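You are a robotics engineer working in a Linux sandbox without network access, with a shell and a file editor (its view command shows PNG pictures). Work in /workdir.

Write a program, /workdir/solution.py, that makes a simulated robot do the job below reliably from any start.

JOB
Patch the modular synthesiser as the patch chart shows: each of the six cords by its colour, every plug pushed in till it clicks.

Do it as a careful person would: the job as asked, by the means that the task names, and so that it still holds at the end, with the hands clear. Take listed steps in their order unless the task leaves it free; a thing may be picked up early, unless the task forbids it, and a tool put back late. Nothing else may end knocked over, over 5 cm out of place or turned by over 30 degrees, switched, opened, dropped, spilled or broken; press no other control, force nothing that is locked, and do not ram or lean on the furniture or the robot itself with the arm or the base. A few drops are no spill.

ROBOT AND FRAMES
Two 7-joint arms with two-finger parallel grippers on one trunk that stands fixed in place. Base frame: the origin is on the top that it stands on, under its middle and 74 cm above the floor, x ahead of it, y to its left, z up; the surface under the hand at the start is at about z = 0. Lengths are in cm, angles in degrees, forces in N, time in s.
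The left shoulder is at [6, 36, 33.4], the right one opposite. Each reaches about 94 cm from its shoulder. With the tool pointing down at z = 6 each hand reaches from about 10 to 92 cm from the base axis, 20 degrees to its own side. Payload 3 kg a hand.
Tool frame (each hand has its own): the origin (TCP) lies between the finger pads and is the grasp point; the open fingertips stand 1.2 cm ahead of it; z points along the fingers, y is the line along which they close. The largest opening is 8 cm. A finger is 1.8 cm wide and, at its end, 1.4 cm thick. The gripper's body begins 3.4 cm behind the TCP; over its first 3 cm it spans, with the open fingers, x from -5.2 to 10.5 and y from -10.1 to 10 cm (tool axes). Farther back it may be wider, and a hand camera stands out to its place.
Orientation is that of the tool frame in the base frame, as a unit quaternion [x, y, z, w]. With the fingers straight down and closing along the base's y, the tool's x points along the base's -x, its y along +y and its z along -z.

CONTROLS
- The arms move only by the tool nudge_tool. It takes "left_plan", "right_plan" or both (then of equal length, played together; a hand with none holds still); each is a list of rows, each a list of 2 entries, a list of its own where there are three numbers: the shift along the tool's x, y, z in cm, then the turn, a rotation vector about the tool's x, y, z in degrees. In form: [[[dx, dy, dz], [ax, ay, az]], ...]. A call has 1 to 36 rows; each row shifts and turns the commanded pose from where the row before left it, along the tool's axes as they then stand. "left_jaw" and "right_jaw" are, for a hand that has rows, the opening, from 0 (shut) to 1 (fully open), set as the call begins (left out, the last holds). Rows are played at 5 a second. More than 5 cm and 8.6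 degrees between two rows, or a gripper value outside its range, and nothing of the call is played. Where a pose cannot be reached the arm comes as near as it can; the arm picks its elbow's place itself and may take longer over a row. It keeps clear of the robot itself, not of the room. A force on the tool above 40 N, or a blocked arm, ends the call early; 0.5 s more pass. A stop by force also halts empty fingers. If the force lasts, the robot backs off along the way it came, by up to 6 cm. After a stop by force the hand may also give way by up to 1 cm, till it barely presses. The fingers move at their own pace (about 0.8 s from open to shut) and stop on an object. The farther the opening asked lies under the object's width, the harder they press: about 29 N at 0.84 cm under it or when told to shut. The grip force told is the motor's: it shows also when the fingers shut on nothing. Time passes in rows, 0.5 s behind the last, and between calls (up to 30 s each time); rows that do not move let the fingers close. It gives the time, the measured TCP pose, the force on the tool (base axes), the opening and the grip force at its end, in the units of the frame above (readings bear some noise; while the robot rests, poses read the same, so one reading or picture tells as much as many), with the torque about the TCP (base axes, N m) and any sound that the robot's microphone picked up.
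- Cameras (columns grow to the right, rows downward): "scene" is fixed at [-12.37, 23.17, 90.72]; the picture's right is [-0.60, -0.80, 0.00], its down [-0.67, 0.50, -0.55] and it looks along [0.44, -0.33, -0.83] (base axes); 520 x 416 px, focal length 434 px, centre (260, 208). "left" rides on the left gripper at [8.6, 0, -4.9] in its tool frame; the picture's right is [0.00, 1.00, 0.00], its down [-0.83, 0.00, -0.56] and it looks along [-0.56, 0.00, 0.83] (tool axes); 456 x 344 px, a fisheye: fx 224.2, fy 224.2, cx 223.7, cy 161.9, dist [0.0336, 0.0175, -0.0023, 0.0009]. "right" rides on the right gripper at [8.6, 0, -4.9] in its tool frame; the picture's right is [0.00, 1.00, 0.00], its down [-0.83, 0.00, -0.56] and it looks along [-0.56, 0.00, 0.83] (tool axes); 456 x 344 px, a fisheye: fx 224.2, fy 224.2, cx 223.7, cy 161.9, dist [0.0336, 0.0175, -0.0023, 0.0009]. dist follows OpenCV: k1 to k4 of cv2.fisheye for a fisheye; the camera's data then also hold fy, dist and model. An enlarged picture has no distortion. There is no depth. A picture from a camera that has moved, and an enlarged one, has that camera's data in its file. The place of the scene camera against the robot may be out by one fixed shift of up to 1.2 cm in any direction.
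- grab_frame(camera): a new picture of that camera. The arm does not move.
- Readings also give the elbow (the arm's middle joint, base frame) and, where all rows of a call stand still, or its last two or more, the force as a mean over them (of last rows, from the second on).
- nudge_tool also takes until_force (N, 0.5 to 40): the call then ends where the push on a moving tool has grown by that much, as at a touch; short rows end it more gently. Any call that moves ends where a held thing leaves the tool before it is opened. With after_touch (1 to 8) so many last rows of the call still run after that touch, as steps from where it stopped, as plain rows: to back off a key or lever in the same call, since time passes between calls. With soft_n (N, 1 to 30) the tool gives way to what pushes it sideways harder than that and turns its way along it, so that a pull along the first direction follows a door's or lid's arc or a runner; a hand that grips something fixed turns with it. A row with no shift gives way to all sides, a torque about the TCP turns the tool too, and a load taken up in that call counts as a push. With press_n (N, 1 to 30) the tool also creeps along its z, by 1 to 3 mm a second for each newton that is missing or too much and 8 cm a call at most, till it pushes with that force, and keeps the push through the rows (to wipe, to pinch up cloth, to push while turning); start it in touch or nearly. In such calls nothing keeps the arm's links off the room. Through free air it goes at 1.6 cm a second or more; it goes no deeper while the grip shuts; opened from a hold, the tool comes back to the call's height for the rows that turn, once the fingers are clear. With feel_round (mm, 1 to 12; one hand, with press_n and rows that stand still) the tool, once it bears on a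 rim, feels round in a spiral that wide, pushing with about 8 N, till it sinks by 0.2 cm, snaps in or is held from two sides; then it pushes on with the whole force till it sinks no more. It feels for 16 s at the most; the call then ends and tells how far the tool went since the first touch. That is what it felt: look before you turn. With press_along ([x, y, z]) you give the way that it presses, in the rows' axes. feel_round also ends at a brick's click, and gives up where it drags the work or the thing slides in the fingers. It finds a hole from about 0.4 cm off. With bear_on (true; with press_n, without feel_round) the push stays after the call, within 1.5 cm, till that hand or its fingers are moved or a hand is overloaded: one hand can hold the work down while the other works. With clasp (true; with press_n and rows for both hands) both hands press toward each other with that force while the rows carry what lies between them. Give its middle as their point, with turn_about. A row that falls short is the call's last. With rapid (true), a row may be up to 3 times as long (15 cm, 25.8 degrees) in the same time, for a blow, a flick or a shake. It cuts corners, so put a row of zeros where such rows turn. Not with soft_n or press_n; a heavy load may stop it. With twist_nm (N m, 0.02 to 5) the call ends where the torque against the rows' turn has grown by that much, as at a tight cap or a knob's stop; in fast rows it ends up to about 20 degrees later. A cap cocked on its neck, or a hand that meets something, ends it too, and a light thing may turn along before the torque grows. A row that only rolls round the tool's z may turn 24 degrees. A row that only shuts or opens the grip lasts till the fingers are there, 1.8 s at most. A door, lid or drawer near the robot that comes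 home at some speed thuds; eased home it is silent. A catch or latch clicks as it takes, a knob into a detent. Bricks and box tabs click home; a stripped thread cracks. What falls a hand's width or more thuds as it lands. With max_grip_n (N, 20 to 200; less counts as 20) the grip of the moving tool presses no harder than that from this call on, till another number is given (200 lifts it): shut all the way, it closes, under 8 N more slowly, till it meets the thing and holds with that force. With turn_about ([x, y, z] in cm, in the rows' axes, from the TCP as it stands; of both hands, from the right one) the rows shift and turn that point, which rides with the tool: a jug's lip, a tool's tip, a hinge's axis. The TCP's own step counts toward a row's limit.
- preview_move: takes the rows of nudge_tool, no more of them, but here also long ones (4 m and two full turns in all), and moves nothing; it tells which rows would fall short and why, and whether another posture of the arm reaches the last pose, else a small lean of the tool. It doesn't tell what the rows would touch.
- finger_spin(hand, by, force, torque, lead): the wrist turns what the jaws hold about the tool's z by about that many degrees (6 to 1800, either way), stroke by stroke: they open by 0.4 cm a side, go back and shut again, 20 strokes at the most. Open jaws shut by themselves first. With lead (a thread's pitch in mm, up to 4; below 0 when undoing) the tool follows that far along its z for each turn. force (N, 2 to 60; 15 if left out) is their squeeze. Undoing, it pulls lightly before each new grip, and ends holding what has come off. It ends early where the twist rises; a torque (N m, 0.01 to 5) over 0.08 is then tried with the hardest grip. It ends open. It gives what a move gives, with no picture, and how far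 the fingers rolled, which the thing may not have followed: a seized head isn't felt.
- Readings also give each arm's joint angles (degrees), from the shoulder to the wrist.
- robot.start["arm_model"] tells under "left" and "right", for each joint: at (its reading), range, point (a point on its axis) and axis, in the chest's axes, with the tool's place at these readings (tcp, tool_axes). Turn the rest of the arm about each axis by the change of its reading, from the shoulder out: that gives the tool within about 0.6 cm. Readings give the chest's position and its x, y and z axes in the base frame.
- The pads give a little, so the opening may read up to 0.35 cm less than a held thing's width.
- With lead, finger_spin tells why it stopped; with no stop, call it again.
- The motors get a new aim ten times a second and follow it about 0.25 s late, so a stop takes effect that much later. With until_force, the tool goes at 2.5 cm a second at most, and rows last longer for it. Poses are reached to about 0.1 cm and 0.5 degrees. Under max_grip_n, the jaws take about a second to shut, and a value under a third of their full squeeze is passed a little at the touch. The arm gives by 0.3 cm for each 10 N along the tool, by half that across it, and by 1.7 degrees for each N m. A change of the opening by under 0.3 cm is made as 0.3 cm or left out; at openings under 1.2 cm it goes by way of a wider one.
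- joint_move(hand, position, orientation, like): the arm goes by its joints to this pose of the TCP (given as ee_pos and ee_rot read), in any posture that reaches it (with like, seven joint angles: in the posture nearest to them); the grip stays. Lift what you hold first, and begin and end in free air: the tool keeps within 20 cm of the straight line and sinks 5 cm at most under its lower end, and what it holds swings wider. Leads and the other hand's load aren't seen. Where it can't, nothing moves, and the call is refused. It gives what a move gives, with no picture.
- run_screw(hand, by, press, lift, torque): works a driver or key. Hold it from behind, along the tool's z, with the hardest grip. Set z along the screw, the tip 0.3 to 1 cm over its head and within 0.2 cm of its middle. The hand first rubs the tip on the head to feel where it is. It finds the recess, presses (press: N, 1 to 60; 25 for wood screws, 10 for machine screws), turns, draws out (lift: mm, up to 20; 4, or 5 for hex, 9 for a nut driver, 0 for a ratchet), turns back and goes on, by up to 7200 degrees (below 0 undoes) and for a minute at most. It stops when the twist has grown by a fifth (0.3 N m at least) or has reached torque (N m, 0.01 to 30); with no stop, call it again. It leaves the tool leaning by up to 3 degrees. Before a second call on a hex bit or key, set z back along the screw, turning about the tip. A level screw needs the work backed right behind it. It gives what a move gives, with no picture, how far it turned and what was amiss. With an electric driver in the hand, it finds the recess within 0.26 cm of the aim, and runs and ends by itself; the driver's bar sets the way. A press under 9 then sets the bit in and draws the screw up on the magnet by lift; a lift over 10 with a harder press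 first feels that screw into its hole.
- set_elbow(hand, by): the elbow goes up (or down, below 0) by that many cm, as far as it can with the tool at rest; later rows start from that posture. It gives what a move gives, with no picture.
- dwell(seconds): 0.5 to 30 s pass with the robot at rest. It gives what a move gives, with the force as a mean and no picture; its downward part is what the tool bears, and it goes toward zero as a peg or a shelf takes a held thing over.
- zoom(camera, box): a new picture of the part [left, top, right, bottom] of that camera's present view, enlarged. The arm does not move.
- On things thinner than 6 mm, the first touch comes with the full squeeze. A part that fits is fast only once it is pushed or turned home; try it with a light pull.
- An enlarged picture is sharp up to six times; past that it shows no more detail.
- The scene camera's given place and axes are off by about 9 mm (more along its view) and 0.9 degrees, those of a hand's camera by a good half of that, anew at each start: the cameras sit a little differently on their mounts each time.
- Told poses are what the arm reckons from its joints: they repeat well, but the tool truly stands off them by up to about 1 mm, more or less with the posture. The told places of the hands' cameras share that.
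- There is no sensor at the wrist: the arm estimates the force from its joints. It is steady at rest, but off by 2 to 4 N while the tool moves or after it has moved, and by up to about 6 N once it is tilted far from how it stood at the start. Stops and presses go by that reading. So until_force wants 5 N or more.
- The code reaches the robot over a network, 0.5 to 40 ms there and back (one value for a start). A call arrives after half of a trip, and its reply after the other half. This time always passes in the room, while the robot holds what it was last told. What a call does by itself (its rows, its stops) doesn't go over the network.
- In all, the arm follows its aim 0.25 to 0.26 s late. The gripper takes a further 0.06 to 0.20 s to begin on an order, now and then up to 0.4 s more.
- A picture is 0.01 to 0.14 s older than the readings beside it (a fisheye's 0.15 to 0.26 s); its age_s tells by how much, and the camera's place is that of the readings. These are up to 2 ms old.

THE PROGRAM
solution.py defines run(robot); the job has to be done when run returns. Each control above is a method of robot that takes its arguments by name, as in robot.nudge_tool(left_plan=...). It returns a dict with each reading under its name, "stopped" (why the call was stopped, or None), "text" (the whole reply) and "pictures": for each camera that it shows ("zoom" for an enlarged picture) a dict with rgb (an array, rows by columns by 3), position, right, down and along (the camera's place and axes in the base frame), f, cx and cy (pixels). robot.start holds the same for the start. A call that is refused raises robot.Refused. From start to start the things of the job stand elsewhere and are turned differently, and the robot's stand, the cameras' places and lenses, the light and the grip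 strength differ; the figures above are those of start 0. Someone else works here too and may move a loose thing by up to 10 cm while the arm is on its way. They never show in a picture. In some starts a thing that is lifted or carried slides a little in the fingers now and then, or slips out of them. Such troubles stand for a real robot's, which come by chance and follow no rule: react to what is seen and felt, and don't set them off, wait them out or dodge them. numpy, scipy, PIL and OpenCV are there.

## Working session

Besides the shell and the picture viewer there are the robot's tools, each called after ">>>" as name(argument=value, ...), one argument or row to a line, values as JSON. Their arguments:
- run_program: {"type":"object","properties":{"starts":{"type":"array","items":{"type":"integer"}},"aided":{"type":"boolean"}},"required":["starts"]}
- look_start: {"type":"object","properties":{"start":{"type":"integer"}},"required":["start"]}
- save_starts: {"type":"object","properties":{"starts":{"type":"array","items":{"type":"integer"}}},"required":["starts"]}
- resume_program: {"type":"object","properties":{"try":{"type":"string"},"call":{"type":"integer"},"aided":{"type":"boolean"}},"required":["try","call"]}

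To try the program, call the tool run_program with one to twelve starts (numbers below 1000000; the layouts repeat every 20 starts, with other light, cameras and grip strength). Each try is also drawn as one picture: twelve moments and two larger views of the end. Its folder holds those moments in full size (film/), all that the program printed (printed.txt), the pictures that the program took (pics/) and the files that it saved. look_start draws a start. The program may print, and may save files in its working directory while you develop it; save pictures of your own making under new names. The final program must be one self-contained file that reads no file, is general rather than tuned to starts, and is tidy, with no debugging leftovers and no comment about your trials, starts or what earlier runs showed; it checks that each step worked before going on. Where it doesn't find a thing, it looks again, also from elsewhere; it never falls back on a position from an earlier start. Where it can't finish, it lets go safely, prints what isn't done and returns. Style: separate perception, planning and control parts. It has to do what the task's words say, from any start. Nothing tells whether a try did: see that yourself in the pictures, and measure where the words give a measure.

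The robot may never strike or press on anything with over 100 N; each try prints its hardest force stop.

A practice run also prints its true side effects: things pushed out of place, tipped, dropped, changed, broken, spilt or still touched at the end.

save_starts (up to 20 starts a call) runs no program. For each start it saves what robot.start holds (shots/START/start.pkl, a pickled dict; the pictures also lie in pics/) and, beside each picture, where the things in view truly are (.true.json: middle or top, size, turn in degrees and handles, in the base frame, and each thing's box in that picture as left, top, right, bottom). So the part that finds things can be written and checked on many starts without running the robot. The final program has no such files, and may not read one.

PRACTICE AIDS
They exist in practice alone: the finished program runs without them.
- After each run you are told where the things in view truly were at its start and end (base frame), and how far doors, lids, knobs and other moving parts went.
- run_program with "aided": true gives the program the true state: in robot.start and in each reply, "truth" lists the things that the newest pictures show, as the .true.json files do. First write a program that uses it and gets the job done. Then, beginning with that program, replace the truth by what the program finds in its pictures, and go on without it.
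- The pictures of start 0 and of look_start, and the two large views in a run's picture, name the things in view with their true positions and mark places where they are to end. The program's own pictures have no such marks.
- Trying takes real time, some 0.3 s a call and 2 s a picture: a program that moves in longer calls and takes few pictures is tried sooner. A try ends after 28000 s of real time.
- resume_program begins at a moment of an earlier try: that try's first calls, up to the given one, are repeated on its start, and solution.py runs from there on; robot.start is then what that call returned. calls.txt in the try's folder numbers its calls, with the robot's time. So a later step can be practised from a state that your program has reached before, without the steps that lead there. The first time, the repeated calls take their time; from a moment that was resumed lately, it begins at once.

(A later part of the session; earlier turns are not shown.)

```bash
cd /workdir; cat dev/src/10_base.py; sed -n 1,300p dev/src/30_plan.py
```

```text
"""Patch a modular synthesiser as its chart shows.

A plug lies on its side but has to go in from above, so one hand picks it up and passes it to
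the other, which takes it lengthwise, measures how it sits in the fingers and pushes it home.
Lengths are in cm, angles in degrees; poses are 4x4 matrices and may come in batches.
"""
from collections import namedtuple

import cv2
import numpy as np
from scipy import ndimage, optimize
from scipy.sparse.csgraph import dijkstra
from scipy.spatial import cKDTree
from scipy.spatial.transform import Rotation
import pickle, time, os  #DBG
np.set_printoptions(precision=2, suppress=True, linewidth=200)  #DBG
def log(*a):  #DBG
    with open('log.txt', 'a') as f: print(*a, file=f)  #DBG

# ======================================================================================
# Geometry and the shapes of the things in the job
# ======================================================================================


def shift(x=0.0, y=0.0, z=0.0):
    """Pure translations."""
    offset = np.stack(np.broadcast_arrays(x, y, z), -1)
    result = np.tile(np.eye(4), offset.shape[:-1] + (1, 1))
    result[..., :3, 3] = offset
    return result


def at(points):
    """Pure translations to the given points."""
    return shift(*np.moveaxis(np.asarray(points, float), -1, 0))


def spin(vectors):
    """Pure rotations from rotation vectors."""
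    vectors = np.asarray(vectors, float)
    result = np.tile(np.eye(4), vectors.shape[:-1] + (1, 1))
    matrices = Rotation.from_rotvec(vectors.reshape(-1, 3), degrees=True).as_matrix()
    result[..., :3, :3] = matrices.reshape(vectors.shape + (3,))
    return result


def turn(axis, angles):
    """Pure rotations about the axis 'x', 'y' or 'z'."""
    return spin(np.asarray(angles, float)[..., None] * np.eye(3)["xyz".index(axis)])


def tweak(numbers):
    """The pose made of a shift and a rotation vector."""
    return at(numbers[:3]) @ spin(numbers[3:6])


def inverse(pose):
    return np.linalg.inv(pose)


def origin(pose):
    return pose[..., :3, 3]


def carry(pose, points):
    """Points given in a pose's frame, expressed in its parent's."""
    points = np.asarray(points, float)
    moved = points @ np.swapaxes(pose[..., :3, :3], -1, -2)
    return moved + (origin(pose)[..., None, :] if pose.ndim > 2 and points.ndim > 1 else origin(pose))


def length(vectors):
    return np.linalg.norm(vectors, axis=-1)


def unit(vectors):
    return vectors / np.maximum(length(vectors), 1e-9)[..., None]


def rotation_vector(pose):
    return Rotation.from_matrix(pose[..., :3, :3]).as_rotvec(degrees=True)


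def heading(vectors):
    return np.degrees(np.arctan2(vectors[..., 1], vectors[..., 0]))


def frame(position, z_axis, x_hint):
    """Poses with the given z axis and their x axis as near to the hint as it can be."""
    position, z_axis, x_hint = np.broadcast_arrays(position, unit(np.asarray(z_axis, float)), x_hint)
    y_axis = unit(np.cross(z_axis, x_hint))
    result = at(position)
    result[..., :3, :3] = np.stack([np.cross(y_axis, z_axis), y_axis, z_axis], -1)
    return result


def grid(*axes):
    """All combinations of the given values, as one flat array per axis."""
    return [values.ravel() for values in np.meshgrid(*axes, indexing="ij")]


class Mishap(Exception):
    """A step did not do what it should."""


HANDS = ("left", "right")
OTHER = {"left": "right", "right": "left"}
UP = np.array([0.0, 0.0, 1.0])
DOWNWARD = turn("y", 180)

# Panel frame: on the panel's middle, x towards its back, y towards its first module.
PANEL_HEIGHT = 5.0
CASE_HALF = (8.3, 21.9)
MODULE_WIDTH = 6.8
MODULE_COLOURS = ((222, 220, 205), (55, 85, 130), (208, 188, 62), (62, 125, 80), (155, 50, 42), (185, 185, 183))
MODULE_MIDDLES = MODULE_WIDTH * (2.5 - np.arange(6))
KNOB_ROW, UPPER_ROW, LOWER_ROW = 2.8, -1.2, -5.0
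JACK_PLACES = {
    "KEYS PITCH": (0, 1, UPPER_ROW), "KEYS GATE": (0, -1, LOWER_ROW),
    "OSCILLATOR PITCH": (1, 1, UPPER_ROW), "OSCILLATOR SQUARE": (1, -1, UPPER_ROW),
    "OSCILLATOR TRIANGLE": (1, 0, LOWER_ROW),
    "ENVELOPE GATE": (2, 1, UPPER_ROW), "ENVELOPE INVERSE": (2, -1, UPPER_ROW), "ENVELOPE OUT": (2, 0, LOWER_ROW),
    "WOBBLE SINE": (3, -1, UPPER_ROW), "WOBBLE RAMP": (3, 1, LOWER_ROW),
    "FILTER SWEEP": (4, 1, UPPER_ROW), "FILTER OUT": (4, -1, UPPER_ROW), "FILTER INPUT": (4, 0, LOWER_ROW),
    "AMPLIFIER INPUT": (5, 1, UPPER_ROW), "AMPLIFIER OUT": (5, -1, UPPER_ROW), "AMPLIFIER LEVEL": (5, 0, LOWER_ROW),
}
JACKS = {name: np.array([row, MODULE_MIDDLES[module] + side * MODULE_WIDTH / 4, 0.0])
         for name, (module, side, row) in JACK_PLACES.items()}
JACK_POINTS = np.array(list(JACKS.values()))
HOLE_RADIUS = 0.25

# Chart frame: in the middle of its lower edge, x up the sheet, y to its left, z out of it.
CHART_HALF_WIDTH, CHART_HEIGHT, CHART_SLOPE = 21.3, 30.6, 60.0
CHART_HEADER, CHART_ROWS = 25.8, {UPPER_ROW: 21.85, LOWER_ROW: 17.65}
LEGEND_SIDE, LEGEND_TOP, LEGEND_STEP = 16.75, 11.75, 1.97
CORD_COLOURS = {"red": (205, 45, 35), "yellow": (238, 190, 45), "blue": (45, 90, 165),
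                "green": (55, 145, 70), "orange": (235, 115, 35), "purple": (115, 55, 150)}

# Plug frame: in the middle of the barrel's front face, z towards the pin's tip.
PIN_LENGTH, PIN_RADIUS = 1.4, 0.175
BARREL_LENGTH, BARREL_RADIUS = 2.7, 0.6
SLEEVE_LENGTH, SLEEVE_RADII = 1.1, (0.36, 0.26)
CORD_LENGTH, CORD_RADIUS = 33.0, 0.175
LYING = frame(np.zeros(3), (1, 0, 0), UP)

# Gloss washes a paint out and shade deepens it, so each covers a stretch of chroma; so do wood and all that is grey.
CORD_PAINTS = {"red": ((0.47, 0.41), (0.97, 0.8)), "yellow": ((0.14, 0.8), (0.21, 1.4)),
               "blue": ((-0.075, -0.16), (-0.35, -0.58)), "green": ((-0.16, 0.25), (-0.5, 0.26)),
               "orange": ((0.38, 0.64), (0.58, 1.3)), "purple": ((0.24, -0.01), (0.33, -0.35))}
BACKGROUND = ((0.01, 0.04), (0.25, 0.7))
WOOD = (200, 165, 110)


# ======================================================================================
# Planning
# ======================================================================================


def hand_spheres(opening):
    """Spheres (x, y, z, radius) that cover the gripper, in the tool frame; the camera comes last."""
    fingers = [(0, side * (opening / 2 + out), z, radius) for side in (-1, 1)
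               for out, z, radius in ((0.65, 0.25, 0.95), (1.0, -1.2, 1.1), (1.5, -2.6, 1.3))]
    palm = [(0, y, -5.5, 2.4) for y in np.linspace(-8.4, 8.4, 7)] + [(0, y, -8.0, 3.4) for y in (-7, -3.5, 0, 3.5, 7)]
    flange = [(0, 0, z, 5.2) for z in (-13, -18, -23)]
    return np.array(fingers + palm + flange + [(-3.5, 0, -7.3, 2.6), (5.0, 0, -8.0, 1.8), (8.6, 0, -5.2, 2.5)])


HAND_SPHERES = len(hand_spheres(0))
GRIPPER, UPPER_ARM = np.arange(HAND_SPHERES), HAND_SPHERES + np.arange(3)
WRIST, HOUSING = HAND_SPHERES + np.arange(6, 9), HAND_SPHERES + np.arange(9, 11)
BELOW_ELBOW = np.r_[GRIPPER, HAND_SPHERES + np.arange(3, 9)]
PARKED = np.array([0.0, -45, 0, 115, 0, 105, 0])
SWIVELS = ((0, 0.0), (80, 1.0), (-80, 1.0))
FENCE_AHEAD, FENCE_ASIDE, FENCE_LEAST = 76.0, 64.0, 51.0
AIM_ABOVE = 12.0
LOOP_HEIGHT = 10.5


class Arm:
    """Kinematics and bulk of one arm."""

    def __init__(self, model, chest, rng):
        self.rest = np.array(model["at"])
        self.low, self.high = np.array(model["range"]).T
        self.points = np.array(model["point"]) + chest
        self.axes = unit(np.array(model["axis"], float))
        self.cross = np.array([np.cross(np.eye(3), axis) for axis in self.axes])
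        self.tool = frame(np.array(model["tcp"]) + chest, model["tool_axes"][2], model["tool_axes"][0])
        self.shoulder, upper, elbow, wrist = self.points[1:5]
        crook = wrist + self.axes[4] * ((elbow - wrist) @ self.axes[4])
        self.bulk = [(2, self.shoulder + t * (upper - self.shoulder), 8.5) for t in (0.1, 0.45, 0.8)]
        self.bulk += [(3, elbow, 9.0), (3, crook, 7.5)]
        self.bulk += [(4, crook + t * (wrist - crook), r) for t, r in ((0.25, 7), (0.5, 7.5), (0.75, 9), (1, 9))]
        self.bulk += [(0, self.shoulder + side * self.axes[1], 9.5) for side in (-11, 11)]
        self.stock = rng.uniform([-130, -65, -90, 30, -125, -10, -195], [130, 65, 90, 165, 125, 160, 105], (40000, 7))
        self.stock[:, [2, 4]] *= rng.uniform(0.2, 1, (len(self.stock), 1))
        self.index = cKDTree(self.features(self.forward(self.stock)[0]))

    @staticmethod
    def features(poses):
        return np.concatenate([origin(poses) / 18, poses[:, :3, 2], 0.6 * poses[:, :3, 0]], 1)

    def forward(self, joints):
        """Tool poses, and the motion of each link since the model's posture."""
        angles = np.radians(joints - self.rest)[..., None, None]
        steps = np.tile(np.eye(4), (len(joints), 7, 1, 1))
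        steps[..., :3, :3] += np.sin(angles) * self.cross + (1 - np.cos(angles)) * (self.cross @ self.cross)
        steps[..., :3, 3] = self.points - (steps[..., :3, :3] @ self.points[..., None])[..., 0]
        for k in range(1, 7):
            steps[:, k] = steps[:, k - 1] @ steps[:, k]
        return steps[:, 6] @ self.tool, steps

    def seeds(self, poses, count):
        """Stock postures whose tool stands near each pose."""
        return self.stock[self.index.query(self.features(poses), count)[1]]

    def solve(self, poses, joints, rounds, swivel=0.0):
        """Damped inverse kinematics that shuns the limits and tends to a swivel of the elbow; tells which poses are reached."""
        for left in range(rounds, -1, -1):
            tool, links = self.forward(joints)
            twist = np.radians(rotation_vector(poses[:, :3, :3] @ np.swapaxes(tool[:, :3, :3], 1, 2)))
            error = np.concatenate([(origin(poses) - origin(tool)) / 30, twist], 1)
            if not left:
                return joints, length(error) < 0.004
            axes = (links[..., :3, :3] @ self.axes[..., None])[..., 0]
            points = (links[..., :3, :3] @ self.points[..., None])[..., 0] + origin(links)
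            across = np.concatenate([np.cross(axes, origin(tool)[:, None] - points) / 30, axes], 2)
            jacobian = np.swapaxes(across, 1, 2)
            wish = np.maximum(self.low + 25 - joints, 0) - np.maximum(joints - self.high + 25, 0)
            wish[:, 2] += 0.1 * (swivel - joints[:, 2])
            wish = np.radians(wish)[..., None] * (left > 3)
            step = wish + across @ np.linalg.solve(jacobian @ across + 1e-3 * np.eye(6), error[..., None] - jacobian @ wish)
            step = np.degrees(step[..., 0])
            step /= np.maximum(1, np.abs(step).max(1, keepdims=True) / 25)
            joints = np.clip(joints + step, self.low, self.high)

    def margin(self, joints):
        return (np.minimum(joints - self.low, self.high - joints) * [1, 1, 1, 1.5, 1, 1, 1]).min(-1)

    def spheres(self, joints, opening):
        """Centres and radii of spheres round the gripper, the links from the shoulder out, and the shoulder's housing."""
        tool, links = self.forward(joints)
        hand = hand_spheres(opening)
        bulk = np.stack([carry(links[:, link], centre) for link, centre, _ in self.bulk], 1)
        return np.concatenate([carry(tool, hand[:, :3]), bulk], 1), np.r_[hand[:, 3], [r for *_, r in self.bulk]]


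class World:
    """What the arms must not touch, as named boxes with rounded edges."""

    def __init__(self, arms):
        self.boxes = {}
        self.put("table", shift(30, 0, -50), (200, 200, 50))
        self.put("post", shift(z=60), (0, 0, 60), 6.5)
        self.put("post clamp", shift(z=6), (2, 0, 3), 5.5)
        for hand, arm in arms.items():
            x, y, z = arm.shoulder
            self.put(f"{hand} foot", shift(x - 4, y), (4, 0, 6), 9)
            self.put(f"{hand} column", shift(x, y, z / 2), (0, 0, z / 2), 10)
        self.put("fence ahead", shift(x=FENCE_AHEAD + 50), (50, 200, 200))

    def put(self, name, pose, half, rounding=0.0):
        self.boxes[name] = (inverse(pose), np.array(half, float), rounding)

    def fence(self, left, right):
        """Keeps the arms between two upright planes."""
        self.put("fence left", shift(y=left + 50), (200, 50, 200))
        self.put("fence right", shift(y=right - 50), (200, 50, 200))

    def drop(self, prefix):
        self.boxes = {name: box for name, box in self.boxes.items() if not name.startswith(prefix)}

    def distance(self, points, without=()):
        """Signed distance from each point to the nearest box whose name starts with none of `without`."""
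        flat = np.ascontiguousarray(points.reshape(-1, 3).T)
        nearest = np.full(flat.shape[1], np.inf)
        for name, (back, half, rounding) in self.boxes.items():
            if not name.startswith(tuple(without)):
                over = np.abs(back[:3, :3] @ flat + back[:3, 3:]) - half[:, None]
                outside = np.sqrt((np.maximum(over, 0) ** 2).sum(0))
                nearest = np.minimum(nearest, outside + np.minimum(over.max(0), 0) - rounding)
        return nearest.reshape(points.shape[:-1])


def sphere_gaps(first, second):
    """Gaps between all pairs of two batches of spheres."""
    (a, a_radii), (b, b_radii) = first, second
    squares = (a ** 2).sum(-1)[:, :, None] + (b ** 2).sum(-1)[:, None] - 2 * a @ np.swapaxes(b, 1, 2)
    return np.sqrt(np.maximum(squares, 0)) - a_radii[:, None] - b_radii


class Chain:
    """Poses that a hand passes on straight lines, the arm's postures there, and how awkward they are."""

    def __init__(self, hand, poses, joints, costs, choice=None):
        self.choice = int(np.argmin(costs)) if choice is None else choice
        self.hand, self.cost = hand, costs[self.choice]
        self.poses, self.joints = np.stack(np.broadcast_arrays(*poses))[:, self.choice], joints[:, self.choice]


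class Motion:
    """Finds postures and collision-free ways for one arm at a time."""

    def __init__(self, start):
        self.rng = np.random.default_rng(0)
        chest = np.array(start["chest position"])
        self.arms = {hand: Arm(start["arm_model"][hand], chest, self.rng) for hand in HANDS}
        self.world = World(self.arms)
        self.shunned = {hand: [] for hand in HANDS}

    def gaps(self, hand, joints, opening, other=None, without=()):
        """For each posture, the arm's gaps to the world, to itself and to the other arm;
        then, less strictly kept, from the wrist to the shoulder and from the hand down to where cords may loop."""
        centres, radii = self.arms[hand].spheres(joints, opening)
        gripper, wrist, upper_arm, housing = ((centres[:, part], radii[part]) for part in (GRIPPER, WRIST, UPPER_ARM, HOUSING))
        gaps = [self.world.distance(centres[:, BELOW_ELBOW], without) - radii[BELOW_ELBOW],
                self.world.distance(centres[:, UPPER_ARM], (hand,)) - radii[UPPER_ARM],
                sphere_gaps(gripper, upper_arm),
                np.full(len(joints), 99.0) if other is None else
                sphere_gaps((centres, radii), self.arms[OTHER[hand]].spheres(other[None], 8)) - 1.5,
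                sphere_gaps(wrist, housing) + 4,
                centres[:, GRIPPER, 2] - radii[GRIPPER] - LOOP_HEIGHT]
        return np.stack([gap.reshape(len(joints), -1).min(1) for gap in gaps], 1)

    def clearance(self, hand, joints, opening, other):
        return self.gaps(hand, joints, opening, other)[:, :4].min(1)

    def fits(self, poses, opening, without=()):
        """Whether there is room for the gripper at the poses."""
        spheres = hand_spheres(opening)
        return (self.world.distance(carry(poses, spheres[:, :3]), without) > spheres[:, 3]).all(-1)

    def stage(self, hand, poses, opening, now=None, other=None, without=(), tries=3, swivel=0.0):
        """Postures for chains of poses, poses[step][choice], that follow one another on straight lines.

        Returns joints[step][choice] and a cost for each choice, infinite where it can't be done.
        """
        arm, poses = self.arms[hand], np.stack(np.broadcast_arrays(*poses))
        steps, count = poses.shape[:2]
        best, costs = np.zeros((steps, count, 7)), np.full(count, np.inf)
        free = np.flatnonzero(self.fits(poses, opening, without).all(0))
        if not len(free):
            return best, costs
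        joints = arm.seeds(poses[0, free], tries + 1)
        if now is not None:
            joints[:, -1] = now
        choice, joints = np.repeat(free, tries + 1), joints.reshape(-1, 7)
        chain, cost = np.zeros((0, len(choice), 7)), np.zeros(len(choice))
        for step in range(steps):
            before = joints
            joints, reached = arm.solve(poses[step, choice], before, 12 if step else 24, swivel)
            gaps = self.gaps(hand, joints, opening, other, without)
            margin, gap = arm.margin(joints), gaps[:, :4].min(1)
            cost += (np.maximum(22 - margin, 0) / 8) ** 2 / steps + (np.abs(joints[:, 2]) / 70) ** 2 / steps
            cost += np.maximum(1.5 - gap, 0) / steps + (np.maximum(3 - gaps[:, 4], 0) / 2.5) ** 2
            cost += sum(1.5 * (length(joints - posture) < 30) for posture in self.shunned[hand])
            if step:
                reached &= np.abs(joints - before)[:, :6].max(1) < 60
            elif now is not None:
                cost += length(joints - now) / 150
            good = reached & (margin > 7) & (gap > 0)
            chain = np.concatenate([chain, joints[None]])[:, good]
            choice, joints, cost = choice[good], joints[good], cost[good]
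            if not len(choice):
                return best, costs
        for k in np.argsort(-cost):
            best[:, choice[k]], costs[choice[k]] = chain[:, k], cost[k]
        return best, costs

    def best(self, hand, poses, price, opening, now=None, without=()):
        """The cheapest of several chains, with the other arm parked; the elbow swings out only where that helps."""
        chains = []
        for swivel, cost in SWIVELS:
            joints, costs = self.stage(hand, poses, opening, now, PARKED, without, swivel=swivel)
            chains.append(Chain(hand, poses, joints, costs + price + cost))
            if chains[0].cost < np.min(price) + 3:
                break
        return min(chains, key=lambda chain: chain.cost)

    def route(self, hand, start, goal, opening, other, rule=None):
        """Postures to pass through by joint moves, or None; `rule` tells for tool poses whether the load allows them."""
        arm = self.arms[hand]
        ends = np.array([start, goal])
        tools = arm.forward(ends)[0]
        room = self.gaps(hand, ends, opening, other) - 0.3

        def allowed(joints):
            wanted = np.minimum(2.5, (room + length(joints[:, None] - ends)[..., None] / 25).min(1))
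            good = (self.gaps(hand, joints, opening, other) > wanted).all(1)
            return good if rule is None else good & rule(arm.forward(joints)[0])

        def passable(a, b):
            share = np.linspace(0, 1, int(np.abs(b - a).max() / 2.5) + 4)[:, None]
            joints = a + share * (b - a)
            path = origin(arm.forward(joints)[0])
            straight = length(path - path[0] - share * (path[-1] - path[0])).max() < 17
            return straight and path[:, 2].min() > min(path[0, 2], path[-1, 2]) - 3.5 and allowed(joints[1:-1]).all()

        if passable(start, goal):
            return [goal]
        share = self.rng.uniform(0, 1, (500, 1))
        share[:160] = share[:160].round()
        between = start + share * (goal - start)
        places = arm.forward(between)[0]
        places[:, :3, 3] = origin(tools[0]) + share * (origin(tools[1]) - origin(tools[0]))
        places[:, :3, 3] += (self.rng.normal(0, 10, (500, 3)) + [0, 0, 8]) * self.rng.uniform(0.2, 1.6, (500, 1))
        vias, reached = arm.solve(places, between, 12)
        vias = np.concatenate([vias[reached], between + self.rng.normal(0, 20, between.shape)])
        vias = vias[arm.margin(vias) > 7]
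        nodes = np.concatenate([ends, vias[allowed(vias)][:260]]) if len(vias) else ends
        weights = length(nodes[:, None] - nodes) + 40
        checked = set()
        for _ in range(900):
            distances, previous = dijkstra(weights, indices=0, return_predecessors=True)
            if np.isinf(distances[1]):
                break
            path = [1]
            while path[0]:
                path.insert(0, previous[path[0]])
            for a, b in zip(path, path[1:]):
                if (a, b) not in checked and not passable(nodes[a], nodes[b]):
                    weights[a, b] = weights[b, a] = np.inf
                    break
                checked.add((a, b))
            else:
                return list(nodes[path[1:]])
        return None

    def in_sight(self, eyes, points, joints):
        """Whether nothing known stands between eyes and points; `joints` holds the arms that may."""
        eyes, points = np.broadcast_arrays(eyes, points)
        span = length(points - eyes)[..., None, None]
        samples = points[..., None, :] + (eyes - points)[..., None, :] * (np.geomspace(2.5 / 60, 0.9, 14)[:, None])
        clear = (self.world.distance(samples, ("table", "unseen", "fence")) > 0).all(-1)
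        way = (points - eyes)[..., None, :] / span
        for hand, posture in joints.items():
            centres, radii = self.arms[hand].spheres(posture[None], 8)
            offset = centres[0] - eyes[..., None, :]
            along = (offset * way).sum(-1)
            hit = (along > 0) & (along < span[..., 0]) & (length(offset) > radii)
            clear &= ~(hit & ((offset ** 2).sum(-1) - along ** 2 < radii ** 2)).any(-1)
        return clear

    def viewpoint(self, hand, mount, target, distance, direction, spread, now, other):
        """A posture from which the hand's camera sees a target from about that distance and direction."""
        direction = unit(np.asarray(direction, float))
        offsets = unit(direction + self.rng.normal(0, np.radians(spread) / 1.5, (90, 3)))
        eyes = target + offsets * distance
        poses = [frame(eyes, -offsets, self.rng.normal(size=eyes.shape)) @ turn("x", -AIM_ABOVE) @ inverse(mount)]
        joints, costs = self.stage(hand, poses, 8, now, other, tries=2)
        costs += 2 * (np.degrees(length(offsets - direction)) / spread) ** 2
```

```bash
cd /workdir; sed -n 300,590p dev/src/30_plan.py
```

```text
        costs += 2 * (np.degrees(length(offsets - direction)) / spread) ** 2
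        costs[~self.in_sight(eyes, target, {OTHER[hand]: other})] = np.inf
        costs[self.clearance(hand, joints[0], 8, other) < 2.5] = np.inf
        return Chain(hand, poses, joints, costs)


# Where the tools stand in the frame of the plug that they hold: the giver upright or, at a cost, leaning a little;
# the taker lengthwise; and the taker when it lets a plug fall flat.
GIVE = frame((0.8, 0, 0.1), (-1, 0, 0), (0, 0, 1))
GIVES = ((GIVE, 0.0), (shift(-0.15, 0, -0.8) @ turn("y", -10) @ shift(0.4, 0, 0.8) @ GIVE, 1.0),
         (shift(-0.42, 0, -0.7) @ turn("y", 8) @ shift(0.4, 0, 0.8) @ GIVE, 1.0))
TAKE = shift(z=-2.2)
SLANTING = shift(z=PIN_LENGTH) @ turn("y", -50) @ shift(z=-PIN_LENGTH) @ TAKE
TAIL = np.array([0, 0, -BARREL_LENGTH - SLEEVE_LENGTH])
PICK_OPENING, TAKE_OPENING, LOOSE_OPENING = 2.5, 4.5, 1.9
ROLL = 42.0
FINGERTIP, FINGER_HALF_WIDTH = 1.2, 0.9
HOVER, AIM_HEIGHT, OVER_PLUGS, OUT_OF_LOOPS, FULL_DROP, HANGING = 7.0, 2.4, 16.0, 26.0, 35.0, 43.0
# Costs up to which a step is easy, and up to which it is still worth a try.
EASY, UTMOST = 4.0, 12.0

# `thing` is a lying plug or piece of cord, `hold` the tool's pose in its frame, and `drop`, for a piece of cord,
# how far the longer end will hang.
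Grasp = namedtuple("Grasp", "thing hold drop")
Transfer = namedtuple("Transfer", "cost grasp pick offer take jack insertion landing")
# What bears on one cord: what is seen of it, its open jacks and where its seated end is; all seated plugs;
# points on the other cords, on those of them that are plugged in and on all lying plugs; where it has gone wrong
# with this cord; and how the arms stand.
Scene = namedtuple("Scene", "seen jacks anchor seated litter loops blobs failures postures")


def lifted(pose, height):
    """The same pose at another height."""
    return shift(z=height - pose[..., 2, 3]) @ pose


def between(first, second, share):
    """A pose on the straight way from one pose to another."""
    change = inverse(first) @ second
    return first @ at(origin(change) * share) @ spin(rotation_vector(change) * share)


def squared(values, scale):
    return (np.maximum(values, 0) / scale) ** 2


def nearest(points, others):
    """For each point, how far it is on the table to the nearest of the others."""
    return cKDTree(others[:, :2]).query(points[..., :2])[0] if len(others) else np.full(points.shape[:-1], 99.0)


def leaning_holds(depth, middle, skews):
    """Holds on a lying thing from both ends, leaning and skew, with the fingertips a depth under its axis; their costs."""
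    way, skew, lean = grid((0, 180), skews, (0, -12, 16, 30, 42))
    corner = shift(FINGER_HALF_WIDTH * np.sign(lean), 0, -FINGERTIP)
    holds = shift(-depth, 0, middle) @ turn("x", way + skew) @ turn("y", lean - 90) @ corner
    return zip(holds, squared(abs(lean), 26) + abs(skew) / 25)


def crowding(tools, on_cord, scene):
    """The cost of setting the open hand down among other things, or where a grasp has failed before."""
    fingers = carry(tools, [(0, side * (PICK_OPENING / 2 + 0.6), FINGERTIP) for side in (-1, 1)])
    body = carry(tools, [(0, y, -4) for y in range(-8, 9, 4)] + [(8, 0, -4)])
    costs = (squared(1.25 - nearest(fingers, scene.blobs), 0.15) + squared(2.2 - nearest(fingers, scene.litter), 1.4)).sum(-1)
    costs += on_cord * squared(1.35 - nearest(fingers, origin(scene.seen.marks)), 0.25).sum(-1)
    costs += squared(5 - nearest(body, scene.loops).min(-1), 3.5)
    return np.minimum(costs, 10) + sum(4.0 * (length(origin(tools) - place) < 1.2) for place in scene.failures)


def leash(start, anchor, slack=25.0):
    """A rule for the tool poses of a carrying hand: the cord hangs clear, or stays slack towards its anchor."""
    if anchor is None:
        return lambda tools: tools[:, 2, 3] > min(start[2], HANGING) - 5
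    most = max(slack, length(start - anchor) + 1)
    return lambda tools: (length(origin(tools) - anchor) < most) & (tools[:, 2, 3] > OVER_PLUGS - 2)


def leash_to_jack(start, anchor, landing):
    """The same for the way from the handover to the jack."""
    return leash(start, anchor) if landing is None else leash(start, origin(landing), CORD_LENGTH + 1)


class Planner:
    """Works out how a plug gets from the table through both hands into its jack."""

    def __init__(self, motion, panel):
        self.motion, self.world, self.panel = motion, motion.world, panel

    def mouth(self, jack):
        return carry(self.panel, JACKS[jack])

    def anchor(self, jack):
        """Where the cord leaves a plug that sits in the jack."""
        return self.mouth(jack) - TAIL

    def joined(self, first, end, second, rule):
        """Whether there is a way from a step of one chain to the start of the next."""
        return self.motion.route(first.hand, first.joints[end], second.joints[0], 2, PARKED, rule) is not None

    def pick(self, hand, grasp, scene, extra=0.0):
        """Down by way of a sidelong look to a grasp and up again, till the cord hangs free or else towards its anchor."""
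        tool = grasp.thing @ grasp.hold
        if scene.anchor is None:
            x, y, z, roll = grid((0, 10, 20, -8), (0, -12, 12, -24, 24), (HANGING, HANGING - 12), (-ROLL, ROLL))
            tops, price = shift(x, y) @ lifted(tool, z), np.hypot(x, y) / 20 + (HANGING - z) / 6
        else:
            share, z, roll = grid((0.2, 0.4, 0.6), (24, 18), (-ROLL, ROLL))
            tops, price = at((scene.anchor - origin(tool)) * [1, 1, 0] * share[:, None]) @ lifted(tool, z), share + (24 - z) / 8
        hover = tool @ shift(z=-HOVER)
        look = hover @ turn("z", roll)
        poses = [lifted(look, OVER_PLUGS), look, tool, hover] + [between(hover, tops, share) for share in (1 / 3, 2 / 3, 1)]
        price = price + extra + crowding(tool, bool(grasp.drop), scene)
        return self.motion.best(hand, poses, price, PICK_OPENING, scene.postures[hand], ("table",))

    def insertion(self, hand, jack, cord_way, seated):
        """Down into a jack, with the side where the cord leaves the fingers turned about the given way."""
        tools = self.panel @ at(JACKS[jack]) @ turn("z", np.arange(0, 360, 10)) @ DOWNWARD @ TAKE
        price = squared(np.degrees(np.arccos(np.clip(-tools[:, :3, 0] @ cord_way, -1, 1))) - 25, 75)
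        for other in set(seated) - {jack}:
            x, y, _ = carry(inverse(tools), self.mouth(other)).T
            price += 1.5 * ((x > 0) & (x < 6) & (abs(y) < 1.6)) + squared(4.2 - np.hypot(2 * x, y), 0.8)
        poses = [lifted(tools, OVER_PLUGS), shift(z=AIM_HEIGHT) @ tools, tools]
        return self.motion.best(hand, poses, price, LOOSE_OPENING, None, ("synth", f"plug {jack}"))

    def pickers(self, jacks, seated, limit):
        """The hands whose partner can put a plug into one of the jacks, within a limit of cost if either can."""
        costs = {OTHER[hand]: min(self.insertion(hand, jack, self.panel[:3, 0], seated).cost for jack in jacks) for hand in HANDS}
        return [hand for hand, cost in costs.items() if cost < max(limit, min(costs.values()) + 1)]

    def handover(self, pick, hold, insertion, anchor, landing):
        """The giver's chain (lay the cord, offer, draw back) and the taker's (look twice, line up, take, roll both ways)."""
        motion, giver, taker, count = self.motion, pick.hand, insertion.hand, 300
        if landing is None:
            places = anchor + motion.rng.uniform([-11, -12, 12], [7, 12, 17], (count, 3))
            price = squared(length(places - anchor) - 16, 3)
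        else:
            places = carry(landing, motion.rng.uniform([20, -6, -22], [26, 6, -13], (count, 3)))
            price = squared(length(places - origin(landing)) - 27, 3)
        outward = np.sign(motion.arms[giver].shoulder[1]) * 90
        azimuth, tilt, roll = motion.rng.uniform([outward - 90, 52, -25], [outward + 90, 88, 25], (count, 3)).T
        level = at(places) @ turn("z", azimuth) @ turn("y", 180 - tilt) @ turn("z", 180)
        give, take = level @ turn("z", roll) @ hold, level @ TAKE
        offers = [give, give @ shift(3, 0, -8)]
        wait = take @ shift(3, 0, -6)
        takes = [wait @ turn("z", -ROLL), wait @ turn("z", ROLL), take @ shift(z=-3), take,
                 take @ turn("z", -ROLL), take @ turn("z", ROLL)]
        if landing is not None:
            over = at(origin(landing) - carry(level, (0, 0, -7))) @ give
            offers[:0] = lifted(over, HANGING), lifted(over, FULL_DROP + 1), between(lifted(over, FULL_DROP + 1), give, 0.5)
        offer_joints, costs = motion.stage(giver, offers, 3, pick.joints[-1], tries=2)
        costs += price + squared(abs(roll), 30)
        kept = np.argsort(costs)[:100]
        offers, takes = [poses[kept] for poses in offers], [poses[kept] for poses in takes]
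        take_joints, take_costs = motion.stage(taker, takes, TAKE_OPENING, insertion.joints[0], tries=2)
        offer_joints, costs = offer_joints[:, kept], costs[kept] + take_costs
        for offer, take in ((-2, 0), (-2, 1), (-2, 3), (-1, 4), (-1, 5)):
            gaps = sphere_gaps(motion.arms[giver].spheres(offer_joints[offer], 3),
                               motion.arms[taker].spheres(take_joints[take], 3))
            gaps[:, :HAND_SPHERES, :HAND_SPHERES] = np.inf
            costs += np.where(gaps.min((1, 2)) < 1.5, np.inf, squared(5 - gaps.min((1, 2)), 3))
        for hand, chain in ((giver, offer_joints), (taker, take_joints)):
            for joints in chain:
                costs[motion.clearance(hand, joints, 3, PARKED) < 1] = np.inf
        for _ in range(4):
            offer, take = Chain(giver, offers, offer_joints, costs), Chain(taker, takes, take_joints, costs)
            if np.isinf(offer.cost) or (
                    self.joined(pick, -1, offer, leash(origin(pick.poses[-1]), anchor))
                    and self.joined(take, 3, insertion, leash_to_jack(origin(take.poses[3]), anchor, landing))):
                return offer, take
            log('     no route')  #DBG
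            costs[offer.choice] = np.inf
        offer.cost = np.inf
        return offer, take

    def resting(self, plugs, pickers, scene, scatter):
        """For places where a plug might lie, give or take a scatter, how hard it would be to pick up."""
        room = self.world.distance(carry(plugs, [(0, 0, -4), (0, 0, 0), (0, 0, 4)]), ("table",)).min(1)
        costs, free = np.where(room > 3, squared(5 + scatter - room, 3), np.inf), room > 3
        costs += squared(4 + scatter - nearest(origin(plugs), scene.litter), 2.6)
        costs += squared(11 - nearest(origin(plugs), scene.loops), 5)
        costs += sum(2.0 * (length(origin(plugs) - place) < 5) for place in scene.failures)
        for side, back in ((0, 0), (1.2, 0.8), (-1.2, 0.8), (0, 1.8)):
            places = plugs[free] @ shift(0, side * scatter, -back * scatter) @ turn("x", -8 * side * scatter)
            least = np.full(len(places), 8.0)
            for hand in pickers:
                for hold, price in GIVES:
                    tools = places[least > price + 0.5] @ hold
                    picks = self.motion.stage(hand, [tools, tools @ shift(z=-HOVER)], PICK_OPENING, None, PARKED, ("table",), 1)[1]
                    least[least > price + 0.5] = np.minimum(least[least > price + 0.5], picks + price)
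            costs[free] += least * 0.4
        return costs

    def landings(self, scene, limit):
        """Triples of cost, first jack and a place where the cord's other plug may wait; the best first."""
        options = []
        for first, second in (scene.jacks, scene.jacks[::-1]):
            angle, reach = grid(np.arange(0, 360, 10), (18.0, 21.0, 24.0, 27.0))
            plugs = at(self.mouth(first) * [1, 1, 0]) @ turn("z", angle) @ shift(reach, 0, BARREL_RADIUS) @ LYING
            costs = self.resting(plugs, self.pickers([second], scene.seated, limit), scene, 3) + squared(reach - 24, 3)
            options += [(cost, first, plug) for cost, plug in zip(costs, plugs) if cost < 18]
        return sorted(options, key=lambda option: option[0])

    def transfer(self, scene, limit):
        """The best way to get one of the lying plugs into one of the open jacks; None if there is none."""
        plans, landings = [], None
        grasps = [(Grasp(plug, hold, None), price) for plug in scene.seen.plugs for hold, price in GIVES]
        for giver in self.pickers(scene.jacks, scene.seated, limit) if grasps else ():
            pick, grasp = min(((self.pick(giver, grasp, scene, price), grasp) for grasp, price in grasps),
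                              key=lambda pair: pair[0].cost)
            log('   plan', giver, 'pick', round(pick.cost, 1), 'crowd', crowding(grasp.thing @ GIVE, 0, scene).round(1), 'lean', rotation_vector(inverse(GIVE) @ grasp.hold)[1].round(), 'limit', limit)  #DBG
            if pick.cost > limit:
                continue
            if landings is None:
                landings = self.landings(scene, limit) if scene.anchor is None else [(0, scene.jacks[0], None)] * 3
            tried = 0
            for cost, jack, landing in landings:
                if tried == 8 or any(plan.cost < cost + pick.cost + 4 for plan in plans):
                    break
                cord_way = self.panel[:3, 0] if landing is None else landing[:3, 2]
                insertion = self.insertion(OTHER[giver], jack, cord_way, scene.seated)
                if np.isfinite(insertion.cost):
                    offer, take = self.handover(pick, grasp.hold, insertion, scene.anchor, landing)
                    log('     try', jack, 'landing', round(cost, 1), '' if landing is None else origin(landing)[:2], 'insertion', round(insertion.cost, 1), 'handover', round(offer.cost, 1), origin(take.poses[3]), take.poses[3][:3, 2])  #DBG
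                    tried, cost = tried + 1, cost + pick.cost + insertion.cost + offer.cost
                    plans.append(Transfer(cost, grasp, pick, offer, take, jack, insertion, landing))
        return min((plan for plan in plans if np.isfinite(plan.cost)), key=lambda plan: plan.cost, default=None)

    def staging(self, hand, grasp, now, scene, limit):
        """A chain that lays a held cord out so that its plug is easy to take."""
        rng, count = self.motion.rng, 700
        if scene.anchor is None:
            x, y, way = rng.uniform([8, -70, 0], [52, 70, 360], (count, 3)).T
            plugs = shift(x, y, BARREL_RADIUS) @ turn("z", way) @ LYING
            cord = carry(plugs, np.linspace((0, 0, -4), (0, 0, -24), 9))
            room = self.world.distance(cord, ("table",)).min(1)
            price = squared(6 - room, 4) + squared(3 - nearest(cord, scene.litter).min(1), 2.5)
            plugs, price = plugs[room > 1], price[room > 1]
        else:
            angle, reach, way = rng.uniform([0, 14, -50], [360, 26, 50], (count // 2, 3)).T
            plugs = at(scene.anchor * [1, 1, 0]) @ turn("z", angle) @ shift(reach, 0, BARREL_RADIUS) @ turn("z", way) @ LYING
            price = squared(abs(way), 50)
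        price = price + self.resting(plugs, self.pickers(scene.jacks, scene.seated, limit), scene, 3 if grasp.drop else 1)
        plugs, price = plugs[np.argsort(price)[:120]], np.sort(price)[:120]
        if grasp.drop:
            # The two ends hang from either side of the fingers; laid down crosswise, they come to lie apart.
            plugs, price = np.repeat(plugs, 2, 0), np.repeat(price, 2)
            hold = turn("x", np.resize((90, -90), len(plugs)) + rng.uniform(-30, 30, len(plugs))) @ shift(x=1.5) @ GIVE
            drop, over, down = grasp.drop, plugs @ hold, plugs @ shift(z=-0.8 * grasp.drop) @ hold
        else:
            drop, over, down = FULL_DROP, plugs @ shift(z=-22) @ grasp.hold, plugs @ grasp.hold
        low = shift(z=4) @ down
        poses = [lifted(down, OVER_PLUGS)]
        if scene.anchor is None:
            poses = [lifted(over, HANGING), lifted(over, drop + 1), between(lifted(over, drop + 1), low, 0.5)]
        return self.motion.best(hand, poses + [low, down], price, PICK_OPENING, now, ("table",))

    def restaging(self, scene, limit):
        """A grasp on a plug or the cord, its pick and a better way to lay it out; None if there is none."""
        options = [(Grasp(plug, hold, None), price) for plug in scene.seen.plugs for middle in (-1.0, -2.0)
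                   for hold, price in leaning_holds(BARREL_RADIUS - 0.15, middle, (0,))]
        for piece in scene.seen.pieces if scene.anchor is None else ():
            ends = origin(scene.seen.blobs) - origin(piece) if len(scene.seen.blobs) else 9 * piece[None, :3, 2]
            end = ends[length(ends).argmin()]
            midway = length(end) / 15 + 3 * (1 - abs(unit(end) @ piece[:3, 2]))
            options += [(Grasp(piece, hold, max(FULL_DROP + 1 - length(end), 20)), price + 1.5 + midway)
                        for hold, price in leaning_holds(CORD_RADIUS, 0, (0, -32, 32))]
        if not options:
            return None
        grasps, price = zip(*options)
        tools = np.array([grasp.thing @ grasp.hold for grasp in grasps])
        price = price + crowding(tools, np.array([bool(grasp.drop) for grasp in grasps]), scene)
        costs = np.concatenate([price + np.min([self.motion.stage(hand, [tools @ shift(z=-HOVER), tools], PICK_OPENING, None, PARKED,
                                                                  ("table",), 2, swivel)[1] + cost for swivel, cost in SWIVELS], 0)
                                for hand in HANDS])
        tried = dict.fromkeys(HANDS, 0)
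        for k in np.argsort(costs)[:min(40, np.isfinite(costs).sum())]:
            hand, grasp = HANDS[k // len(grasps)], grasps[k % len(grasps)]
            if tried[hand] == 4:
                continue
            pick = self.pick(hand, grasp, scene)
            if pick.cost < limit:
                tried[hand] += 1
                staging = self.staging(hand, grasp, pick.joints[-1], scene, limit)
                log('   restage', hand, 'drop', grasp.drop, origin(grasp.thing)[:2], pick.poses[2][:3, 2], 'costs', round(costs[k], 1), round(pick.cost, 1), round(staging.cost, 1), origin(staging.poses[0])[:2], origin(staging.poses[-1])[:2], limit)  #DBG
                if staging.cost < limit + 4 and self.joined(pick, -1, staging, leash(origin(pick.poses[-1]), scene.anchor)):
                    return grasp, pick, staging
        return None
```

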